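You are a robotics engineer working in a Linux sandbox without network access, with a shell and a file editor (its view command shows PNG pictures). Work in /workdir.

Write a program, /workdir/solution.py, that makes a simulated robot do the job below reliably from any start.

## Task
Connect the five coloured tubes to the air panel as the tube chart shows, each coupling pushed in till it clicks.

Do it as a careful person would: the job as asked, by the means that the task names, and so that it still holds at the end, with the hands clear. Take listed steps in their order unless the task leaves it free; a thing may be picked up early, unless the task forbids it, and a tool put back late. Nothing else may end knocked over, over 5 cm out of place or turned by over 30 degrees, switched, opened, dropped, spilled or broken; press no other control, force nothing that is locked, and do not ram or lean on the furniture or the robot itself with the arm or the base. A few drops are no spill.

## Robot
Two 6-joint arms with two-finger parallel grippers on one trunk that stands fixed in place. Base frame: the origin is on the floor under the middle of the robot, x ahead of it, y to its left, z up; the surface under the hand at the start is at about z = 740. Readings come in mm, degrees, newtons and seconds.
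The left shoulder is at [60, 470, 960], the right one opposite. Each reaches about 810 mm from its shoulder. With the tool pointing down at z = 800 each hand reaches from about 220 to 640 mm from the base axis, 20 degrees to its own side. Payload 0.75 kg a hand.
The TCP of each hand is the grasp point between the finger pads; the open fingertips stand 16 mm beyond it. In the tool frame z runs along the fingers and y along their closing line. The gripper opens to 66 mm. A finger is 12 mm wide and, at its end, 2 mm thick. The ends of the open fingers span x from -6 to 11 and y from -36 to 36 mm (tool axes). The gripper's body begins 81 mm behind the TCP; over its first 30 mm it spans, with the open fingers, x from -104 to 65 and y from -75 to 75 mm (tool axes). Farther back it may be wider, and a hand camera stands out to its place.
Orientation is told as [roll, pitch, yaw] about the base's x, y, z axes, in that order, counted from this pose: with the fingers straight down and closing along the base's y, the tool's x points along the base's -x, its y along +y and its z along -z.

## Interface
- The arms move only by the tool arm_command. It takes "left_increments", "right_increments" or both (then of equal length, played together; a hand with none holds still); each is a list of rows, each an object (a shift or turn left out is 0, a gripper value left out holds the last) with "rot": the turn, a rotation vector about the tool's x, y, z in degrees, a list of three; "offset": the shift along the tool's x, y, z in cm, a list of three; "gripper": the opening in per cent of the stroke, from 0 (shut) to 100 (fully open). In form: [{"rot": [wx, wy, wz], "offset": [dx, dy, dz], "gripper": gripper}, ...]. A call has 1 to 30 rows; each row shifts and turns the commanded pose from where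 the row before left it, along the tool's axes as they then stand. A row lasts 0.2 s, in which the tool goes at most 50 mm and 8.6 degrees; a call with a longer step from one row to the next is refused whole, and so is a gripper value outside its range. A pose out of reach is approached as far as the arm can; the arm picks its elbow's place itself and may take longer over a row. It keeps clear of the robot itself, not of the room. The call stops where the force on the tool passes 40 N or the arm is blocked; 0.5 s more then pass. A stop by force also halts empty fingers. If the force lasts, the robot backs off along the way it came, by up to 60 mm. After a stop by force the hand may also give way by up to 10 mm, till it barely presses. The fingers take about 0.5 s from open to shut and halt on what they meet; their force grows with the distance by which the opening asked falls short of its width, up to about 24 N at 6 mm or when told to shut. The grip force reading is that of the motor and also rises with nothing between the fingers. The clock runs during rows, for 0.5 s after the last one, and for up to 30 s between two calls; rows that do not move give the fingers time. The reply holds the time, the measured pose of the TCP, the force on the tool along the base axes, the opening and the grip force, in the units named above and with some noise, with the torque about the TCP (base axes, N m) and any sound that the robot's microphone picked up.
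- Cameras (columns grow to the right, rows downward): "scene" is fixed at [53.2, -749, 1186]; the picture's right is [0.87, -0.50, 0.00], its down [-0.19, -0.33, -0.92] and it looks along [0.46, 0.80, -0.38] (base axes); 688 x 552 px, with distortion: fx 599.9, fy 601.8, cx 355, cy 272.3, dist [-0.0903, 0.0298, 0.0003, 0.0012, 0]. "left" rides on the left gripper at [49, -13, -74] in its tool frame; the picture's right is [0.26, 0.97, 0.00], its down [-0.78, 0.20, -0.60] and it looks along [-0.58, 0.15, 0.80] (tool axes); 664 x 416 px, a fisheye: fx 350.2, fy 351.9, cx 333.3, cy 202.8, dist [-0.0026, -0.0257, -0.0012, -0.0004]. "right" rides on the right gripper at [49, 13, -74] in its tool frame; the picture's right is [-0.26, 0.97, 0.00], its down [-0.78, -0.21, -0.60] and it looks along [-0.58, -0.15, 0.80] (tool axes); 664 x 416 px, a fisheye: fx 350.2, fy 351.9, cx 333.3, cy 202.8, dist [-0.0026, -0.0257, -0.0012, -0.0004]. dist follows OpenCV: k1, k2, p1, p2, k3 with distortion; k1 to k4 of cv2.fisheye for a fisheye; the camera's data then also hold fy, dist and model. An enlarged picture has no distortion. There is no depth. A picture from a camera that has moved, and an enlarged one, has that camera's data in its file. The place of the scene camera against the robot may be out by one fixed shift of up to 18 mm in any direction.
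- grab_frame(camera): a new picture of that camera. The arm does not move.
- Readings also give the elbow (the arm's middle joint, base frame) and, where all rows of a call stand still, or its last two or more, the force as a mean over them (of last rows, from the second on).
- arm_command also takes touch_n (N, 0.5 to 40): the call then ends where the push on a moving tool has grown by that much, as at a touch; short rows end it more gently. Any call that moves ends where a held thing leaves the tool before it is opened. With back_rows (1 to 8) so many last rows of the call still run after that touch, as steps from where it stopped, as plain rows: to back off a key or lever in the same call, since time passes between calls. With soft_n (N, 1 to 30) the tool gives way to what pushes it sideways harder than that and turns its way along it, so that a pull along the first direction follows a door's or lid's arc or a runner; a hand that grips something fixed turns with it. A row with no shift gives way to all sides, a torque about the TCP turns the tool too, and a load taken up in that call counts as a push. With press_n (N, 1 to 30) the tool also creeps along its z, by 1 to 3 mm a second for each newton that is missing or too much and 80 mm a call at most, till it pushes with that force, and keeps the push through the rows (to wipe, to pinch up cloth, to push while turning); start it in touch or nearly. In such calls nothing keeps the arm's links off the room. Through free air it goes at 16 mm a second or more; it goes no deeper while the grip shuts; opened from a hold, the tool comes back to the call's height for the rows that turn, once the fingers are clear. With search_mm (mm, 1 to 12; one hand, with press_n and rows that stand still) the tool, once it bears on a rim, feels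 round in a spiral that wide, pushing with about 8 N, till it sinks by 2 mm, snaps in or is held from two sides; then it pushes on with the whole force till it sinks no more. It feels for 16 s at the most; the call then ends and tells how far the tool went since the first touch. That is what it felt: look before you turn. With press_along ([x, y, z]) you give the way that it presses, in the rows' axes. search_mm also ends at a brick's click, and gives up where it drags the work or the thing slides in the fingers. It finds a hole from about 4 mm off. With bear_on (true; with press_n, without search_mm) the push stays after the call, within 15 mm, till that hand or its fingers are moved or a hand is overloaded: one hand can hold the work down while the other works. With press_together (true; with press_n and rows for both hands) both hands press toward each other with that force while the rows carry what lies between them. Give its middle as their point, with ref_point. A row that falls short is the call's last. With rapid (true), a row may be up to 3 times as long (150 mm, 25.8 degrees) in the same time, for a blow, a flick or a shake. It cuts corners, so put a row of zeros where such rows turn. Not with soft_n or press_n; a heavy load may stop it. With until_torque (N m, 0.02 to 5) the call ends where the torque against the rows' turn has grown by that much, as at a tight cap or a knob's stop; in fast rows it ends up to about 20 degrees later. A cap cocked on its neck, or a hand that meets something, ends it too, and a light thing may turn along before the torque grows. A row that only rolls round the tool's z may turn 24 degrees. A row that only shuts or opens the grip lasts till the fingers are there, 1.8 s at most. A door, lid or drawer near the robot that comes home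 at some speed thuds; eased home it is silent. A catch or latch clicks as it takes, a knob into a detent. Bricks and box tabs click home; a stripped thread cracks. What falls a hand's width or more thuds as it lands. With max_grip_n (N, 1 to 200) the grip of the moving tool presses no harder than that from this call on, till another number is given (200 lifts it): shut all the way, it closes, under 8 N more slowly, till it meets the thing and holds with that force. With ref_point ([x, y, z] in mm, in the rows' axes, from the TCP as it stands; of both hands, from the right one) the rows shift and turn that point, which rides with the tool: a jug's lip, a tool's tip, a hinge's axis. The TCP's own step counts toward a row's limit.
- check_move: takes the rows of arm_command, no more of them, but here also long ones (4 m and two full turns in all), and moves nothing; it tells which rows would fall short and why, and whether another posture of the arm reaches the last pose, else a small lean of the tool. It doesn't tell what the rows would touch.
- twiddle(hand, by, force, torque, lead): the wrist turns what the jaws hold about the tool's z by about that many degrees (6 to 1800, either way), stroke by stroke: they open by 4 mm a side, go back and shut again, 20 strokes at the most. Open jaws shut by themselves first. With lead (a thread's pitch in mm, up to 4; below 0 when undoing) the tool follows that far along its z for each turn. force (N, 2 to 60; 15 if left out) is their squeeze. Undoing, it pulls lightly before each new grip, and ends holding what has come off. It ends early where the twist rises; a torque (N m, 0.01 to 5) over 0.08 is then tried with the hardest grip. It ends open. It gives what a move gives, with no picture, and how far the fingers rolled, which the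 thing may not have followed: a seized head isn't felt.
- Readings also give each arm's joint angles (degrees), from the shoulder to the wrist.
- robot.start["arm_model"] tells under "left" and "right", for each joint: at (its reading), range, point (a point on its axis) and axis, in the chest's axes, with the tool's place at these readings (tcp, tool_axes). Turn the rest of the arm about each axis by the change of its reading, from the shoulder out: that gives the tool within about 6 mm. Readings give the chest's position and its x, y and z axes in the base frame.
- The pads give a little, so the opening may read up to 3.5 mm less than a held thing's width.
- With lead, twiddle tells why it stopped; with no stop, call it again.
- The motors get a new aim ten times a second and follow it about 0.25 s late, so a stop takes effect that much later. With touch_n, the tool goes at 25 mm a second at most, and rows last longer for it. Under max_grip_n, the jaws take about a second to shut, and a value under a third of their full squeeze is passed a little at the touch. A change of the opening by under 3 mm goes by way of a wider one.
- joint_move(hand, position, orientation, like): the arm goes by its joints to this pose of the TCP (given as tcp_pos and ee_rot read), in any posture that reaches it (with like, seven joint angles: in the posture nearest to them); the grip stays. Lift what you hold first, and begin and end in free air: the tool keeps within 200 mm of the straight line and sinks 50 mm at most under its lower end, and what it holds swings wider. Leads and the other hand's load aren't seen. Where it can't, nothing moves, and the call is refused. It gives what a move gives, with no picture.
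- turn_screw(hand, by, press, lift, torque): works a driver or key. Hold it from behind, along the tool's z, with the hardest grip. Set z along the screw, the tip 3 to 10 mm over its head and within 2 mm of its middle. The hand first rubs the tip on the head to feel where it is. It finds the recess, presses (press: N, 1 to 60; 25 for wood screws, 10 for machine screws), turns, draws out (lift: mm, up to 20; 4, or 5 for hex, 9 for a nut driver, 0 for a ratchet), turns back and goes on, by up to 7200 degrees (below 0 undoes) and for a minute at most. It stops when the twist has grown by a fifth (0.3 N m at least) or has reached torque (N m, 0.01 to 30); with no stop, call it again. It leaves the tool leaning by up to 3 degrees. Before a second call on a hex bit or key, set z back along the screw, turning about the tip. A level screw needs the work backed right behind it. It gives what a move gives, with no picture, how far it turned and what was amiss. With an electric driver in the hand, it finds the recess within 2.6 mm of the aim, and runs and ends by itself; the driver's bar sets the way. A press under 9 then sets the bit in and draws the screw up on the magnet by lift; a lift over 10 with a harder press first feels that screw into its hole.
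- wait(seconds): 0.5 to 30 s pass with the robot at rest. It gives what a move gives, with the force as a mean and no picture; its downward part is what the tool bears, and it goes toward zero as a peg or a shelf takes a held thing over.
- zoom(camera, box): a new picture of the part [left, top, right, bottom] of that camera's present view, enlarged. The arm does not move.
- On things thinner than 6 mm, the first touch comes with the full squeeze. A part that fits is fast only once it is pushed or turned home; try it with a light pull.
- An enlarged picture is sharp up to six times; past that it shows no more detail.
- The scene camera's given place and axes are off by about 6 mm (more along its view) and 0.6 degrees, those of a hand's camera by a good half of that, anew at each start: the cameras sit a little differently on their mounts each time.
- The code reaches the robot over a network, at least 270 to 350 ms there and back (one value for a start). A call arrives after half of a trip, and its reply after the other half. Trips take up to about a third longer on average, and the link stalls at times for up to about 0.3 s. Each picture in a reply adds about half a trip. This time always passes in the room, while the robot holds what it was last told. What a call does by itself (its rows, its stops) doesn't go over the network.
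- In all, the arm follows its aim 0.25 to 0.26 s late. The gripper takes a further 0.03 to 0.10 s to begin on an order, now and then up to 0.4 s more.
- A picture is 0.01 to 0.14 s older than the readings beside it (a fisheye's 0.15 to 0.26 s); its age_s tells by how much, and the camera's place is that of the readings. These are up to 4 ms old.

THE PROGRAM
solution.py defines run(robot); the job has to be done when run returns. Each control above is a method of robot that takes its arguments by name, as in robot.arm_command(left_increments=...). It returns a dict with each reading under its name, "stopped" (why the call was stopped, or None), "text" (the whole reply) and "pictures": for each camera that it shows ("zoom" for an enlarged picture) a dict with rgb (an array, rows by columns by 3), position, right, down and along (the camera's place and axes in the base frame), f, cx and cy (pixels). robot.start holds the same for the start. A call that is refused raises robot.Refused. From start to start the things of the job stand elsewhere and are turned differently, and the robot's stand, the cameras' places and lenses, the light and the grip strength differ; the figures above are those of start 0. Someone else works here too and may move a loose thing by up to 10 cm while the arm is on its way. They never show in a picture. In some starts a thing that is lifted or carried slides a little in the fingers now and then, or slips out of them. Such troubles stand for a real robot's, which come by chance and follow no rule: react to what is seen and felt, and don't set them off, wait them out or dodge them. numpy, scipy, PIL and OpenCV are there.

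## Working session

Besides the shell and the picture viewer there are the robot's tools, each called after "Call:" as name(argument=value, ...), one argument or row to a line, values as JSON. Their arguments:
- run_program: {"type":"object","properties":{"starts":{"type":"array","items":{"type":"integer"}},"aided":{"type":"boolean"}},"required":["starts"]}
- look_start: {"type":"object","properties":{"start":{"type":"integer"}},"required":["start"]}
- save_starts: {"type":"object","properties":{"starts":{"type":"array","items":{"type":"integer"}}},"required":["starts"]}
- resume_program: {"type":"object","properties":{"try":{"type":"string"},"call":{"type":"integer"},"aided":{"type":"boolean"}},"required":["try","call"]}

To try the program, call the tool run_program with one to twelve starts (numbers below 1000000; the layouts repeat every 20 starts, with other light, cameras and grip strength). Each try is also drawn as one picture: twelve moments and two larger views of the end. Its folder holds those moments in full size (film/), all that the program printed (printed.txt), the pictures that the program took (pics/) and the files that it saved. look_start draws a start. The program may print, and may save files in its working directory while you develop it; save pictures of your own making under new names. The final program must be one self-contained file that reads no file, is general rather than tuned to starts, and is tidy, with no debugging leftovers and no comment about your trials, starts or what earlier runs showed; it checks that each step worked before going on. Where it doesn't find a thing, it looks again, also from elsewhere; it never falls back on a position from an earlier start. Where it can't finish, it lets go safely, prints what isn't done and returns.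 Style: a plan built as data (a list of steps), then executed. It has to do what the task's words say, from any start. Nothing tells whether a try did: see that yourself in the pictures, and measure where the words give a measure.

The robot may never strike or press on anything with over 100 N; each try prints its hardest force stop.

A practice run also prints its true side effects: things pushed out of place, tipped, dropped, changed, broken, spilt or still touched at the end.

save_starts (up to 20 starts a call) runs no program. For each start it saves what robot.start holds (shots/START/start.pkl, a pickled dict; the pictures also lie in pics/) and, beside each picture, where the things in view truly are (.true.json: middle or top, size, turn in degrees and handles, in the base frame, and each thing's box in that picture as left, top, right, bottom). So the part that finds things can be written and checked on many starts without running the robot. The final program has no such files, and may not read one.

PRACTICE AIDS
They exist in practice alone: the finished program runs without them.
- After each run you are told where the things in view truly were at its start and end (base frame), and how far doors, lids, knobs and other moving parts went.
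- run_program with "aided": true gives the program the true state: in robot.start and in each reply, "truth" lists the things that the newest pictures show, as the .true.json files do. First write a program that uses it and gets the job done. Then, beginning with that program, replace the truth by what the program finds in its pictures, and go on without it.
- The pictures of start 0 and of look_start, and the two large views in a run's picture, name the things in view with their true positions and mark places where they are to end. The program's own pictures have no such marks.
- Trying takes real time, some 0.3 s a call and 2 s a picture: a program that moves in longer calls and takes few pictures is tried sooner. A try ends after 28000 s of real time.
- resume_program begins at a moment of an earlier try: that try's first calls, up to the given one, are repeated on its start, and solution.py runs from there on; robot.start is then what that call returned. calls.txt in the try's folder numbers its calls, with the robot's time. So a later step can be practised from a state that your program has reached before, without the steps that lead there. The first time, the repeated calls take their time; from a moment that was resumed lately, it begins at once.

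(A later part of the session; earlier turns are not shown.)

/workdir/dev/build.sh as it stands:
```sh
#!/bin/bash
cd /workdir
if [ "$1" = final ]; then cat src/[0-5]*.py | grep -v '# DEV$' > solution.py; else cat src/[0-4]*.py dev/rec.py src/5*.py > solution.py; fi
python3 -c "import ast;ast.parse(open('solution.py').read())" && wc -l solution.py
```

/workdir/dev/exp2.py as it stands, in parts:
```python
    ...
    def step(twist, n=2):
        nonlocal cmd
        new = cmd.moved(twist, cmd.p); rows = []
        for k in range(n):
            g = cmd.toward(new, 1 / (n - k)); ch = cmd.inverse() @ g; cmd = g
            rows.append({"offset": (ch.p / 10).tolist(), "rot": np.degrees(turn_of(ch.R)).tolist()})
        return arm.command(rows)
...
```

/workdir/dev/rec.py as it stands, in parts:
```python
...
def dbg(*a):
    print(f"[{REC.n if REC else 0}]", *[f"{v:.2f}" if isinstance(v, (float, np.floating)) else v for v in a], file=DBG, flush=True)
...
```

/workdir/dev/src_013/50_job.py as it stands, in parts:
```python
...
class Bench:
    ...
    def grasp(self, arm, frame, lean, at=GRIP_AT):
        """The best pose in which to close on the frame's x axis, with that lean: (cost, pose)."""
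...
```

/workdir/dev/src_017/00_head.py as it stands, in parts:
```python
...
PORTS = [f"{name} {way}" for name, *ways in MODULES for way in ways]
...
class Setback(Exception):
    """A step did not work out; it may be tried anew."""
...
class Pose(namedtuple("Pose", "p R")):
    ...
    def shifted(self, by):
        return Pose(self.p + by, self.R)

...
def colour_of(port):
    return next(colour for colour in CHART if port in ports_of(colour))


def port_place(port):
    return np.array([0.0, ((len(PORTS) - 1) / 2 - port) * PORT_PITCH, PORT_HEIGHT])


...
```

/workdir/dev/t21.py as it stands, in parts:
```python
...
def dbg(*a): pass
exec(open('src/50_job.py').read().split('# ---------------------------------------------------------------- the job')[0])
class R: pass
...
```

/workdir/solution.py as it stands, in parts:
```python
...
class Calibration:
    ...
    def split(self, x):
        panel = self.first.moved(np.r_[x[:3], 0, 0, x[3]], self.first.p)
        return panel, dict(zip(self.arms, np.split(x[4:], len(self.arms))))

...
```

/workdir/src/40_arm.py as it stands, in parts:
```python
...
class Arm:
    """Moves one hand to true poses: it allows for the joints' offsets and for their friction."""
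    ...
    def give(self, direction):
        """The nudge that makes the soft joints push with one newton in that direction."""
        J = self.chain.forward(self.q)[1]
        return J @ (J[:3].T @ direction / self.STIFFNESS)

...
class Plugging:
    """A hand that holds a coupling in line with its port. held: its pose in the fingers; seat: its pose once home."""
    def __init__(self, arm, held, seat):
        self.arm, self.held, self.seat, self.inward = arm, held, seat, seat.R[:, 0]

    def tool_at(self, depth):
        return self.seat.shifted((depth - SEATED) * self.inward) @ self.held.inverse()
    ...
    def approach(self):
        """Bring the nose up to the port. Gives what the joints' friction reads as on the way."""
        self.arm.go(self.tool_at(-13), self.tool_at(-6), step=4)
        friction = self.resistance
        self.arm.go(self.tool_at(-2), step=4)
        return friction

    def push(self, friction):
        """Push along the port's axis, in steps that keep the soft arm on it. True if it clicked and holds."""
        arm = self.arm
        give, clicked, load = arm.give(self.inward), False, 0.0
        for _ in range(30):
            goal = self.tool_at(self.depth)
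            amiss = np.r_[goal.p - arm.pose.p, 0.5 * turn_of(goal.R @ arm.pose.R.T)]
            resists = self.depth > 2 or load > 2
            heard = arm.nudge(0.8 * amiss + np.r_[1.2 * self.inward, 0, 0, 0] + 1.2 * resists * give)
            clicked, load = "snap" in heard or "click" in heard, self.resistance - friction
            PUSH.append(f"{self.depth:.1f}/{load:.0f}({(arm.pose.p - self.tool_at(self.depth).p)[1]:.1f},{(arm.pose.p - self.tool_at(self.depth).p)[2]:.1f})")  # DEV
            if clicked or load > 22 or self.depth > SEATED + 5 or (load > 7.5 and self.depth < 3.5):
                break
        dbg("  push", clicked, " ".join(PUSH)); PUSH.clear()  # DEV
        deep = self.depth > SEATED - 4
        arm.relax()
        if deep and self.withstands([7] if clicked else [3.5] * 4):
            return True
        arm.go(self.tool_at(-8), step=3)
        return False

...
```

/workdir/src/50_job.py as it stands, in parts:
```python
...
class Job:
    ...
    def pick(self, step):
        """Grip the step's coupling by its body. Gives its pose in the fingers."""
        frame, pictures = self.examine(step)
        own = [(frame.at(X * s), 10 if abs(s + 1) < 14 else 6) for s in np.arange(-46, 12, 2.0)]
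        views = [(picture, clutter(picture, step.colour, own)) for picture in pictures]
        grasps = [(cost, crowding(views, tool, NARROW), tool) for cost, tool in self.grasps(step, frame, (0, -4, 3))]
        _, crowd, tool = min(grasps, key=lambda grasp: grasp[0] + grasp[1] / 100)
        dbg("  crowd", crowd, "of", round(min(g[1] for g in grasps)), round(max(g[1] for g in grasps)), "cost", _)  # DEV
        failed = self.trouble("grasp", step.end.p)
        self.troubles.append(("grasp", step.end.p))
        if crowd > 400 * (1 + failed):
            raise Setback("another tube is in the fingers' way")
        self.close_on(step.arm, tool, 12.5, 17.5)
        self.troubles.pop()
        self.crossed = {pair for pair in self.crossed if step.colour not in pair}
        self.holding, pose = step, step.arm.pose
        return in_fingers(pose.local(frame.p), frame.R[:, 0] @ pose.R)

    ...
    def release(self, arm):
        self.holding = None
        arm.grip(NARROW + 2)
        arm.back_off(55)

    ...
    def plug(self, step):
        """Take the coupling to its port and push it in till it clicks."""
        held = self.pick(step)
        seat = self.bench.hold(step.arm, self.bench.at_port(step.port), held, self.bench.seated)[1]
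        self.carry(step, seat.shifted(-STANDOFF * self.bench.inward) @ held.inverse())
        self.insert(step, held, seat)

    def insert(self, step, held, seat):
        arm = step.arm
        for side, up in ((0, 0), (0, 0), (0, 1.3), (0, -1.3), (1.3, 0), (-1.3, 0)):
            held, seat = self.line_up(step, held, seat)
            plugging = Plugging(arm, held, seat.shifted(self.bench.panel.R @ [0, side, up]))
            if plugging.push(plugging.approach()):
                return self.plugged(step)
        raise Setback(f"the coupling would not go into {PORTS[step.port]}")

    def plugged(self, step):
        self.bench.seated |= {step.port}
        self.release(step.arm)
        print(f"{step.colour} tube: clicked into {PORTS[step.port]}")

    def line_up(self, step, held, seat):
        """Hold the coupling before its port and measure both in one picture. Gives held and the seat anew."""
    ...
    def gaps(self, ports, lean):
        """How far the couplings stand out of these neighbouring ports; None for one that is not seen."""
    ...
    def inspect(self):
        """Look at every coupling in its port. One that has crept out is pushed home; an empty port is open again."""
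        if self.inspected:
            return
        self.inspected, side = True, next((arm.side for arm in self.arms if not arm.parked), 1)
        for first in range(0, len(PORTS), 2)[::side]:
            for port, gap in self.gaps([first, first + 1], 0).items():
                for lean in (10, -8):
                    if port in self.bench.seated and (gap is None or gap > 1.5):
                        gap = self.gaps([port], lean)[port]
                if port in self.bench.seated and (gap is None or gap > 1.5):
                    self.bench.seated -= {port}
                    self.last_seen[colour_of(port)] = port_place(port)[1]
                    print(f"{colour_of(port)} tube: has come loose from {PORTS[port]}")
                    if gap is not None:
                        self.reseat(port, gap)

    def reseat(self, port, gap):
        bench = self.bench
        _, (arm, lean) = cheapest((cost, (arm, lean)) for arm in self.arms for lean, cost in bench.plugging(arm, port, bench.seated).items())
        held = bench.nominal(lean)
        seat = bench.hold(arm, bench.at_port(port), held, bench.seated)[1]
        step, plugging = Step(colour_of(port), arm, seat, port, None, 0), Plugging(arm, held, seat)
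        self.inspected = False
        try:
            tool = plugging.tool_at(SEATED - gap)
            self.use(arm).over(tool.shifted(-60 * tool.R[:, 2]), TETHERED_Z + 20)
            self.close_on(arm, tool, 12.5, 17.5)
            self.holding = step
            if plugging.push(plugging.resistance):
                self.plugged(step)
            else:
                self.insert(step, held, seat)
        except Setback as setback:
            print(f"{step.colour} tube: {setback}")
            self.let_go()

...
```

```bash
cd /workdir; cp -r src dev/src_022; python3 - <<'E'
import re
p='src/40_arm.py'; s=open(p).read()
s=s.replace("""        self.arm, self.held, self.seat, self.inward = arm, held, seat, seat.R[:, 0]
""","""        self.arm, self.held, self.seat, self.inward = arm, held, seat, seat.R[:, 0]
        self.clicked = False
""")
s=s.replace("in steps that keep the soft arm on it. True if it clicked and holds.","in steps that keep the soft arm on it. True if the coupling then holds.")
s=s.replace("give, clicked, load = arm.give(self.inward), False, 0.0","give, load = arm.give(self.inward), 0.0")
s=s.replace("""            clicked, load = "snap" in heard""","""            self.clicked, load = "snap" in heard""")
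s=s.replace("if clicked or load > 22","if self.clicked or load > 22")
s=s.replace('dbg("  push", clicked,','dbg("  push", self.clicked,')
s=s.replace("[7] if clicked else","[7] if self.clicked else")
open(p,'w').write(s)

p='src/50_job.py'; s=open(p).read()
s=s.replace("""        self.insert(step, held, seat)

    def insert(self, step, held, seat):
        arm = step.arm
        for side, up in ((0, 0), (0, 0), (0, 1.3), (0, -1.3), (1.3, 0), (-1.3, 0)):
            held, seat = self.line_up(step, held, seat)
            plugging = Plugging(arm, held, seat.shifted(self.bench.panel.R @ [0, side, up]))
            if plugging.push(plugging.approach()):
                return self.plugged(step)
        raise Setback(f"the coupling would not go into {PORTS[step.port]}")

    def plugged(self, step):
        self.bench.seated |= {step.port}
        self.release(step.arm)
        print(f"{step.colour} tube: clicked into {PORTS[step.port]}")
""","""        plugging = self.insert(step, held, seat)
        self.plugged(step, plugging)
        if not plugging.clicked:
            self.secure(step.port, None, doubtful=True)

    def insert(self, step, held, seat):
        for side, up in ((0, 0), (0, 0), (0, 1.3), (0, -1.3), (1.3, 0), (-1.3, 0)):
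            held, seat = self.line_up(step, held, seat)
            plugging = Plugging(step.arm, held, seat.shifted(self.bench.panel.R @ [0, side, up]))
            if plugging.push(plugging.approach()):
                return plugging
        raise Setback(f"the coupling would not go into {PORTS[step.port]}")

    def plugged(self, step, plugging):
        self.bench.seated |= {step.port}
        self.release(step.arm)
        print(f"{step.colour} tube: {'clicked into' if plugging.clicked else 'holds without a click in'} {PORTS[step.port]}")
""")
s=s.replace('''        """Look at every coupling in its port. One that has crept out is pushed home; an empty port is open again."""
''','''        """Look at every coupling in its port."""
''')
s=s.replace("""                for lean in (10, -8):
                    if port in self.bench.seated and (gap is None or gap > 1.5):
                        gap = self.gaps([port], lean)[port]
                if port in self.bench.seated and (gap is None or gap > 1.5):
                    self.bench.seated -= {port}
                    self.last_seen[colour_of(port)] = port_place(port)[1]
                    print(f"{colour_of(port)} tube: has come loose from {PORTS[port]}")
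                    if gap is not None:
                        self.reseat(port, gap)
""",'''                if port in self.bench.seated:
                    self.secure(port, gap)

    def secure(self, port, gap, doubtful=False):
        """A coupling that stands out of its port, or is doubtful, is gripped anew and pushed home; an empty port is open again."""
        for lean in (10, -8):
            if gap is None or gap > 1.5:
                gap = self.gaps([port], lean)[port]
        if doubtful or gap is None or gap > 1.5:
            self.bench.seated -= {port}
            self.last_seen[colour_of(port)] = port_place(port)[1]
            print(f"{colour_of(port)} tube: may be loose in {PORTS[port]}")
            if gap is not None:
                self.reseat(port, gap)
''')
s=s.replace("""            if plugging.push(plugging.resistance):
                self.plugged(step)
            else:
                self.insert(step, held, seat)
""","""            self.plugged(step, plugging if plugging.push(plugging.resistance) else self.insert(step, held, seat))
""")
s=s.replace("""        _, crowd, tool = min(grasps, key=lambda grasp: grasp[0] + grasp[1] / 100)
""","""        crowd, tool = min(grasps, key=lambda grasp: grasp[0] + grasp[1] / 100)[1:]
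""").replace(""", round(max(g[1] for g in grasps)), "cost", _)""",""", round(max(g[1] for g in grasps)))""")
open(p,'w').write(s)
E
diff -r dev/src_022 src; dev/build.sh; cat dev/mk.sh; ls dev/exp*; cat dev/rec.py
```

```text
diff -r dev/src_022/40_arm.py src/40_arm.py
247a248
>         self.clicked = False
269c270
<         """Push along the port's axis, in steps that keep the soft arm on it. True if it clicked and holds."""
---
>         """Push along the port's axis, in steps that keep the soft arm on it. True if the coupling then holds."""
271c272
<         give, clicked, load = arm.give(self.inward), False, 0.0
---
>         give, load = arm.give(self.inward), 0.0
277c278
<             clicked, load = "snap" in heard or "click" in heard, self.resistance - friction
---
>             self.clicked, load = "snap" in heard or "click" in heard, self.resistance - friction
279c280
<             if clicked or load > 22 or self.depth > SEATED + 5 or (load > 7.5 and self.depth < 3.5):
---
>             if self.clicked or load > 22 or self.depth > SEATED + 5 or (load > 7.5 and self.depth < 3.5):
281c282
<         dbg("  push", clicked, " ".join(PUSH)); PUSH.clear()  # DEV
---
>         dbg("  push", self.clicked, " ".join(PUSH)); PUSH.clear()  # DEV
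284c285
<         if deep and self.withstands([7] if clicked else [3.5] * 4):
---
>         if deep and self.withstands([7] if self.clicked else [3.5] * 4):
diff -r dev/src_022/50_job.py src/50_job.py
299,300c299,300
<         _, crowd, tool = min(grasps, key=lambda grasp: grasp[0] + grasp[1] / 100)
<         dbg("  crowd", crowd, "of", round(min(g[1] for g in grasps)), round(max(g[1] for g in grasps)), "cost", _)  # DEV
---
>         crowd, tool = min(grasps, key=lambda grasp: grasp[0] + grasp[1] / 100)[1:]
>         dbg("  crowd", crowd, "of", round(min(g[1] for g in grasps)), round(max(g[1] for g in grasps)))  # DEV
389c389,392
<         self.insert(step, held, seat)
---
>         plugging = self.insert(step, held, seat)
>         self.plugged(step, plugging)
>         if not plugging.clicked:
>             self.secure(step.port, None, doubtful=True)
392d394
<         arm = step.arm
395c397
<             plugging = Plugging(arm, held, seat.shifted(self.bench.panel.R @ [0, side, up]))
---
>             plugging = Plugging(step.arm, held, seat.shifted(self.bench.panel.R @ [0, side, up]))
397c399
<                 return self.plugged(step)
---
>                 return plugging
400c402
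<     def plugged(self, step):
---
>     def plugged(self, step, plugging):
403c405
<         print(f"{step.colour} tube: clicked into {PORTS[step.port]}")
---
>         print(f"{step.colour} tube: {'clicked into' if plugging.clicked else 'holds without a click in'} {PORTS[step.port]}")
448c450
<         """Look at every coupling in its port. One that has crept out is pushed home; an empty port is open again."""
---
>         """Look at every coupling in its port."""
454,462c456,469
<                 for lean in (10, -8):
<                     if port in self.bench.seated and (gap is None or gap > 1.5):
<                         gap = self.gaps([port], lean)[port]
<                 if port in self.bench.seated and (gap is None or gap > 1.5):
<                     self.bench.seated -= {port}
<                     self.last_seen[colour_of(port)] = port_place(port)[1]
<                     print(f"{colour_of(port)} tube: has come loose from {PORTS[port]}")
<                     if gap is not None:
<                         self.reseat(port, gap)
---
>                 if port in self.bench.seated:
>                     self.secure(port, gap)
> 
>     def secure(self, port, gap, doubtful=False):
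>         """A coupling that stands out of its port, or is doubtful, is gripped anew and pushed home; an empty port is open again."""
>         for lean in (10, -8):
>             if gap is None or gap > 1.5:
>                 gap = self.gaps([port], lean)[port]
>         if doubtful or gap is None or gap > 1.5:
>             self.bench.seated -= {port}
>             self.last_seen[colour_of(port)] = port_place(port)[1]
>             print(f"{colour_of(port)} tube: may be loose in {PORTS[port]}")
>             if gap is not None:
>                 self.reseat(port, gap)
476,479c483
<             if plugging.push(plugging.resistance):
<                 self.plugged(step)
<             else:
<                 self.insert(step, held, seat)
---
>             self.plugged(step, plugging if plugging.push(plugging.resistance) else self.insert(step, held, seat))
1828 solution.py
#!/bin/bash
# build an experiment: dev build + an extra file that redefines run
cd /workdir; dev/build.sh >/dev/null; cat $1 >> solution.py; python3 -c "import ast;ast.parse(open('solution.py').read())" && echo built
dev/exp1.py
dev/exp2.py
dev/exp20.py
dev/exp21.py
dev/exp3.py
dev/exp_head.py

import pickle, time, traceback
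DBG = open("dbg.txt", "w")
np.set_printoptions(precision=1, suppress=True, linewidth=220)
NOTES = []
def dbg(*a):
    print(f"[{REC.n if REC else 0}]", *[f"{v:.2f}" if isinstance(v, (float, np.floating)) else v for v in a], file=DBG, flush=True)
def note(tag, picture=None, **kw):
    d = dict(tag=tag, n=REC.n, truth=REC.truth, **kw)
    if picture is not None:
        d.update(data={**picture.data, "rgb": cv2.imencode(".png", np.asarray(picture.data["rgb"]))[1]}, pose=tuple(picture.pose), hidden=np.packbits(picture.hidden),
                 tool=tuple(picture.tool) if hasattr(picture, "tool") else None, call=picture.call)
    NOTES.append(d)
REC = None
class Recorder:
    def __init__(self, robot):
        global REC
        REC = self; self.robot = robot; self.start = robot.start; self.Refused = robot.Refused; self.n = 0; self.truth = robot.start.get("truth"); self.t0 = time.time()
    def __getattr__(self, name):
        f = getattr(self.robot, name)
        def call(**kw):
            r = f(**kw); self.n += 1
            if r.get("truth"): self.truth = r["truth"]
            extra = [l for l in r["text"].split("\n") if not l.startswith(("left", "right", "chest", "t:", "taken", "stops so far")) and "of its own" not in l]
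            if extra: dbg("   TEXT", extra)
            return r
        return call
def truth(colour):
    out = []
    for t in REC.truth or []:
        if t["name"] == colour + " coupling":
            a, b = np.radians(t["yaw"] + 90), np.radians(t["tilt"]); d = np.array([np.cos(a) * np.sin(b), np.sin(a) * np.sin(b), np.cos(b)])
            out.append((np.array(t["centre"]), d))
    return out
_init = Picture.__init__
def _keep(self, data):
    _init(self, data); self.data = data; self.call = REC.n if REC else 0
Picture.__init__ = _keep
PUSH = []
def dbg_err(job, colour, pose):
    T = truth(colour)
    if not T: return ("-",)
    c, d = min(T, key=lambda t: np.linalg.norm(t[0] - pose.p)); a = pose.R[:, 0]
    return pose.p - c, round(math.degrees(math.acos(min(1, abs(a @ d))))), "pitch", round(math.degrees(math.asin(a[2]))), "head", round(math.degrees(heading(a)))
def dbg_ends(job, colour, found):
    out = []
    for e in found:
        T = truth(colour); d = min([np.linalg.norm(t[0] - e.place) for t in T] or [-1])
        out.append(f"{job.bench.panel.local(e.place).round()} {math.degrees(heading(e.axis)):.0f}d s{e.score:.2f} e{d:.0f}")
    if out: dbg("    see", colour, "; ".join(out))
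def dbg_seated(job, arm, colour, port, held):
    pass
def finish(job=None):
    dbg("real time", time.time() - REC.t0, "cpu", time.process_time(), "seated", job and job.bench and sorted(job.bench.seated))
    if job and job.bench: pickle.dump(tuple(job.bench.panel), open("panel.pkl", "wb"))
    pickle.dump(NOTES, open("notes.pkl", "wb"))
```

```bash
cd /workdir; cat > dev/exp22.py <<'E'

_push, _nudge, _with = Plugging.push, Arm.nudge, Plugging.withstands
COUNT = [0]
def push(self, friction):
    COUNT[0] += 1
    mode = {1: "deaf", 4: "weak", 7: "deaf", 9: "weak"}.get(COUNT[0])
    dbg("MODE", COUNT[0], mode)
    if mode == "deaf":
        Arm.nudge = lambda arm, twist: _nudge(arm, twist) and ""
    if mode == "weak":
        Plugging.withstands = lambda self, pulls: True
        res = Plugging.resistance
        Plugging.resistance = property(lambda s: 99 if s.depth > 8.6 else res.fget(s))
    try:
        return _push(self, friction)
    finally:
        Arm.nudge, Plugging.withstands = _nudge, _with
        if mode == "weak": Plugging.resistance = res
Plugging.push = push
E
dev/mk.sh dev/exp22.py
```

```text
built
```

Call:
run_program(
  starts=[118,100,113],
  aided=true,
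)

```text
start 118: the program ran to its end; ended at 976 s after 644 calls; force stops 0; side effects: none; picture: runs/023_start118/film.png
truly, at the start (base frame, mm): blue tube middle [366.0, 13.0, 744.0]; blue coupling middle [459.0, 70.0, 748.0], turned -80.0 degrees; blue coupling middle [472.0, -9.0, 748.0], turned -80.0 degrees; yellow tube middle [331.0, -352.0, 745.0]; yellow coupling middle [390.0, -262.0, 748.0], turned -55.0 degrees; yellow coupling middle [437.0, -325.0, 748.0], turned -54.0 degrees; green tube middle [431.0, 191.0, 744.0]; green coupling middle [521.0, 251.0, 748.0], turned -78.0 degrees; green coupling middle [538.0, 173.0, 748.0], turned -78.0 degrees; red tube middle [322.0, -513.0, 744.0]; red coupling middle [394.0, -430.0, 748.0], turned -62.0 degrees; red coupling middle [431.0, -501.0, 748.0], turned -62.0 degrees; black tube middle [391.0, -243.0, 744.0]; black coupling middle [471.0, -170.0, 748.0], turned -69.0 degrees; black coupling middle [499.0, -245.0, 748.0], turned -69.0 degrees
truly, at the end (base frame, mm): blue tube middle [438.0, 42.0, 770.0]; blue coupling middle [538.0, 97.0, 780.0], turned -89.0 degrees; blue coupling middle [538.0, -13.0, 780.0], turned -90.0 degrees; yellow tube middle [439.0, -13.0, 768.0]; yellow coupling middle [538.0, 42.0, 780.0], turned -89.0 degrees; yellow coupling middle [538.0, -67.0, 780.0], turned -91.0 degrees; green tube middle [443.0, -207.0, 767.0]; green coupling middle [538.0, -123.0, 780.0], turned -89.0 degrees; green coupling middle [537.0, -287.0, 780.0], turned -91.0 degrees; red tube middle [454.0, -256.0, 781.0]; red coupling middle [537.0, -342.0, 781.0], turned -92.0 degrees; red coupling middle [538.0, -178.0, 780.0], turned -87.0 degrees; black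 tube middle [444.0, -315.0, 765.0]; black coupling middle [538.0, -233.0, 780.0], turned -89.0 degrees; black coupling middle [538.0, -397.0, 780.0], turned -91.0 degrees
black tube: holds without a click in MIXER OUT
black tube: may be loose in MIXER OUT
black tube: holds without a click in MIXER OUT
black tube: clicked into COUNTER IN
green tube: holds without a click in METER IN
green tube: may be loose in METER IN
green tube: clicked into METER IN
green tube: clicked into FILTER OUT
red tube: holds without a click in MIXER IN
red tube: may be loose in MIXER IN
red tube: holds without a click in MIXER IN
red tube: holds without a click in METER OUT
red tube: may be loose in METER OUT
red tube: clicked into METER OUT
blue tube: clicked into DRYER IN
blue tube: clicked into AIR OUT
yellow tube: clicked into FILTER IN
yellow tube: clicked into DRYER OUT
All five tubes are connected.

start 100: the program ran to its end; ended at 1024 s after 670 calls; force stops 0; side effects: none; picture: runs/023_start100/film.png
truly, at the start (base frame, mm): blue tube middle [387.0, 95.0, 744.0]; blue coupling middle [491.0, 128.0, 748.0], turned -94.0 degrees; blue coupling middle [485.0, 48.0, 748.0], turned -94.0 degrees; yellow tube middle [300.0, -130.0, 745.0]; yellow coupling middle [383.0, -56.0, 748.0], turned -70.0 degrees; yellow coupling middle [409.0, -136.0, 749.0], turned -72.0 degrees; green tube middle [402.0, 328.0, 744.0]; green coupling middle [509.0, 308.0, 748.0], turned -122.0 degrees; green coupling middle [466.0, 241.0, 748.0], turned -122.0 degrees; red tube middle [333.0, -274.0, 744.0]; red coupling middle [440.0, -295.0, 748.0], turned -123.0 degrees; red coupling middle [397.0, -362.0, 748.0], turned -123.0 degrees; black tube middle [394.0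, -121.0, 744.0]; black coupling middle [497.0, -85.0, 748.0], turned -93.0 degrees; black coupling middle [494.0, -165.0, 748.0], turned -93.0 degrees
truly, at the end (base frame, mm): blue tube middle [438.0, 143.0, 768.0]; blue coupling middle [537.0, 198.0, 780.0], turned -90.0 degrees; blue coupling middle [538.0, 88.0, 780.0], turned -90.0 degrees; yellow tube middle [438.0, 88.0, 769.0]; yellow coupling middle [537.0, 143.0, 780.0], turned -90.0 degrees; yellow coupling middle [538.0, 33.0, 780.0], turned -90.0 degrees; green tube middle [443.0, -105.0, 769.0]; green coupling middle [538.0, -23.0, 779.0], turned -89.0 degrees; green coupling middle [538.0, -187.0, 780.0], turned -91.0 degrees; red tube middle [443.0, -160.0, 768.0]; red coupling middle [538.0, -78.0, 780.0], turned -89.0 degrees; red coupling middle [539.0, -242.0, 780.0], turned -91.0 degrees; black tube middle [454.0, -215.0, 772.0]; black coupling middle [538.0, -296.0, 780.0], turned -92.0 degrees; black coupling middle [538.0, -133.0, 780.0], turned -88.0 degrees
blue tube: holds without a click in DRYER IN
blue tube: may be loose in DRYER IN
blue tube: holds without a click in DRYER IN
blue tube: clicked into AIR OUT
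yellow tube: holds without a click in DRYER OUT
yellow tube: may be loose in DRYER OUT
yellow tube: clicked into DRYER OUT
yellow tube: clicked into FILTER IN
green tube: holds without a click in METER IN
green tube: may be loose in METER IN
green tube: holds without a click in METER IN
green tube: holds without a click in FILTER OUT
green tube: may be loose in FILTER OUT
green tube: clicked into FILTER OUT
red tube: clicked into METER OUT
red tube: clicked into MIXER IN
black tube: clicked into COUNTER IN
black tube: clicked into MIXER OUT
All five tubes are connected.

start 113: the program ran to its end; ended at 977 s after 642 calls; force stops 0; side effects: none; picture: runs/023_start113/film.png
truly, at the start (base frame, mm): blue tube middle [262.0, 2.0, 744.0]; blue coupling middle [365.0, 39.0, 748.0], turned -92.0 degrees; blue coupling middle [363.0, -41.0, 748.0], turned -91.0 degrees; yellow tube middle [313.0, -220.0, 744.0]; yellow coupling middle [402.0, -157.0, 748.0], turned -76.0 degrees; yellow coupling middle [421.0, -234.0, 748.0], turned -76.0 degrees; green tube middle [308.0, 279.0, 744.0]; green coupling middle [414.0, 300.0, 748.0], turned -100.0 degrees; green coupling middle [400.0, 222.0, 748.0], turned -100.0 degrees; red tube middle [284.0, -404.0, 744.0]; red coupling middle [372.0, -340.0, 748.0], turned -75.0 degrees; red coupling middle [392.0, -417.0, 748.0], turned -75.0 degrees; black tube middle [345.0, 3.0, 749.0]; black coupling middle [448.0, 24.0, 748.0], turned -102.0 degrees; black coupling middle [433.0, -55.0, 748.0], turned -101.0 degrees
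truly, at the end (base frame, mm): blue tube middle [389.0, 142.0, 766.0]; blue coupling middle [488.0, 197.0, 780.0], turned -89.0 degrees; blue coupling middle [488.0, 87.0, 780.0], turned -90.0 degrees; yellow tube middle [389.0, 87.0, 768.0]; yellow coupling middle [488.0, 143.0, 780.0], turned -91.0 degrees; yellow coupling middle [488.0, 32.0, 780.0], turned -89.0 degrees; green tube middle [393.0, -105.0, 769.0]; green coupling middle [488.0, -23.0, 780.0], turned -89.0 degrees; green coupling middle [488.0, -187.0, 780.0], turned -91.0 degrees; red tube middle [393.0, -160.0, 767.0]; red coupling middle [488.0, -78.0, 780.0], turned -90.0 degrees; red coupling middle [488.0, -242.0, 780.0], turned -90.0 degrees; black tube middle [404.0, -217.0, 775.0]; black coupling middle [488.0, -297.0, 780.0], turned -91.0 degrees; black coupling middle [488.0, -133.0, 780.0], turned -88.0 degrees
blue tube: holds without a click in DRYER IN
blue tube: may be loose in DRYER IN
blue tube: holds without a click in DRYER IN
blue tube: clicked into AIR OUT
yellow tube: holds without a click in DRYER OUT
yellow tube: may be loose in DRYER OUT
yellow tube: clicked into DRYER OUT
yellow tube: clicked into FILTER IN
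green tube: holds without a click in METER IN
green tube: may be loose in METER IN
green tube: holds without a click in METER IN
green tube: holds without a click in FILTER OUT
green tube: may be loose in FILTER OUT
green tube: clicked into FILTER OUT
red tube: clicked into METER OUT
red tube: clicked into MIXER IN
black tube: clicked into COUNTER IN
black tube: clicked into MIXER OUT
All five tubes are connected.
```

```bash
cd /workdir; dev/build.sh final; python3 -m pyflakes solution.py 2>&1 | head; python3 - <<'E'
import ast,re,collections
s=open('/workdir/solution.py').read(); t=ast.parse(s)
names=collections.Counter(re.findall(r'[A-Za-z_][A-Za-z_0-9]*',s))
defs=[n.name for n in ast.walk(t) if isinstance(n,(ast.FunctionDef,ast.ClassDef))]
stores=[n.id for n in ast.walk(t) if isinstance(n,ast.Name) and isinstance(n.ctx,ast.Store)]+[n.attr for n in ast.walk(t) if isinstance(n,ast.Attribute) and isinstance(n.ctx,ast.Store)]
imps=[a.asname or a.name for n in ast.walk(t) if isinstance(n,(ast.Import,ast.ImportFrom)) for a in n.names]
print('once:',sorted({d for d in defs+stores+imps if names[d]==1}))
import builtins
loads={n.id for n in ast.walk(t) if isinstance(n,ast.Name) and isinstance(n.ctx,ast.Load)}
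args={a.arg for n in ast.walk(t) if isinstance(n,ast.arguments) for a in n.args+n.kwonlyargs+[x for x in (n.vararg,n.kwarg) if x]}
exc={n.name for n in ast.walk(t) if isinstance(n,ast.ExceptHandler)}
print('undefined:',loads-set(defs)-set(stores)-set(imps)-args-exc-set(dir(builtins)))
for f in ast.walk(t):
    if isinstance(f,ast.FunctionDef):
        st={n.id for n in ast.walk(f) if isinstance(n,ast.Name) and isinstance(n.ctx,ast.Store)}|{a.arg for a in f.args.args}
        ld={n.id for n in ast.walk(f) if isinstance(n,ast.Name) and isinstance(n.ctx,ast.Load)}
        u=st-ld-{'_','self'}
        if u: print('unused in',f.name,u)
print(max(map(len,s.split('\n'))), sum(len(l)>130 for l in s.split('\n')))
E
grep -n -i -E "dbg|note\(|DEV|truth|open\(|pickle|trial" solution.py; tail -25 solution.py
```

```text
1736 solution.py
python3.13: No module named pyflakes
once: ['__matmul__']
undefined: set()
148 23
            self.plugged(step, plugging if plugging.push(plugging.resistance) else self.insert(step, held, seat))
        except Setback as setback:
            print(f"{step.colour} tube: {setback}")
            self.let_go()

    def withdraw(self):
        self.let_go()
        for arm in self.arms:
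            arm.park()
        for arm in self.arms:
            arm.go(Pose(np.array([320.0, arm.side * 220, HANGING_Z]), DOWN))


def run(robot):
    job = Job(robot)
    plan = [(job.find_panel,), (job.calibrate, "left"), (job.calibrate, "right"), (job.survey,),
            *[(job.connect_tubes,), (job.inspect,)] * 4, (job.withdraw,)]
    try:
        for step, *arguments in plan:
            step(*arguments)
    except Exception as trouble:
        print(f"Giving up: {trouble}")
        job.let_go()
    missing = [f"{colour} tube to {PORTS[port]}" for colour in CHART for port in job.open_ports(colour)]
    print("Not done: " + ", ".join(missing) if missing else "All five tubes are connected.")
```

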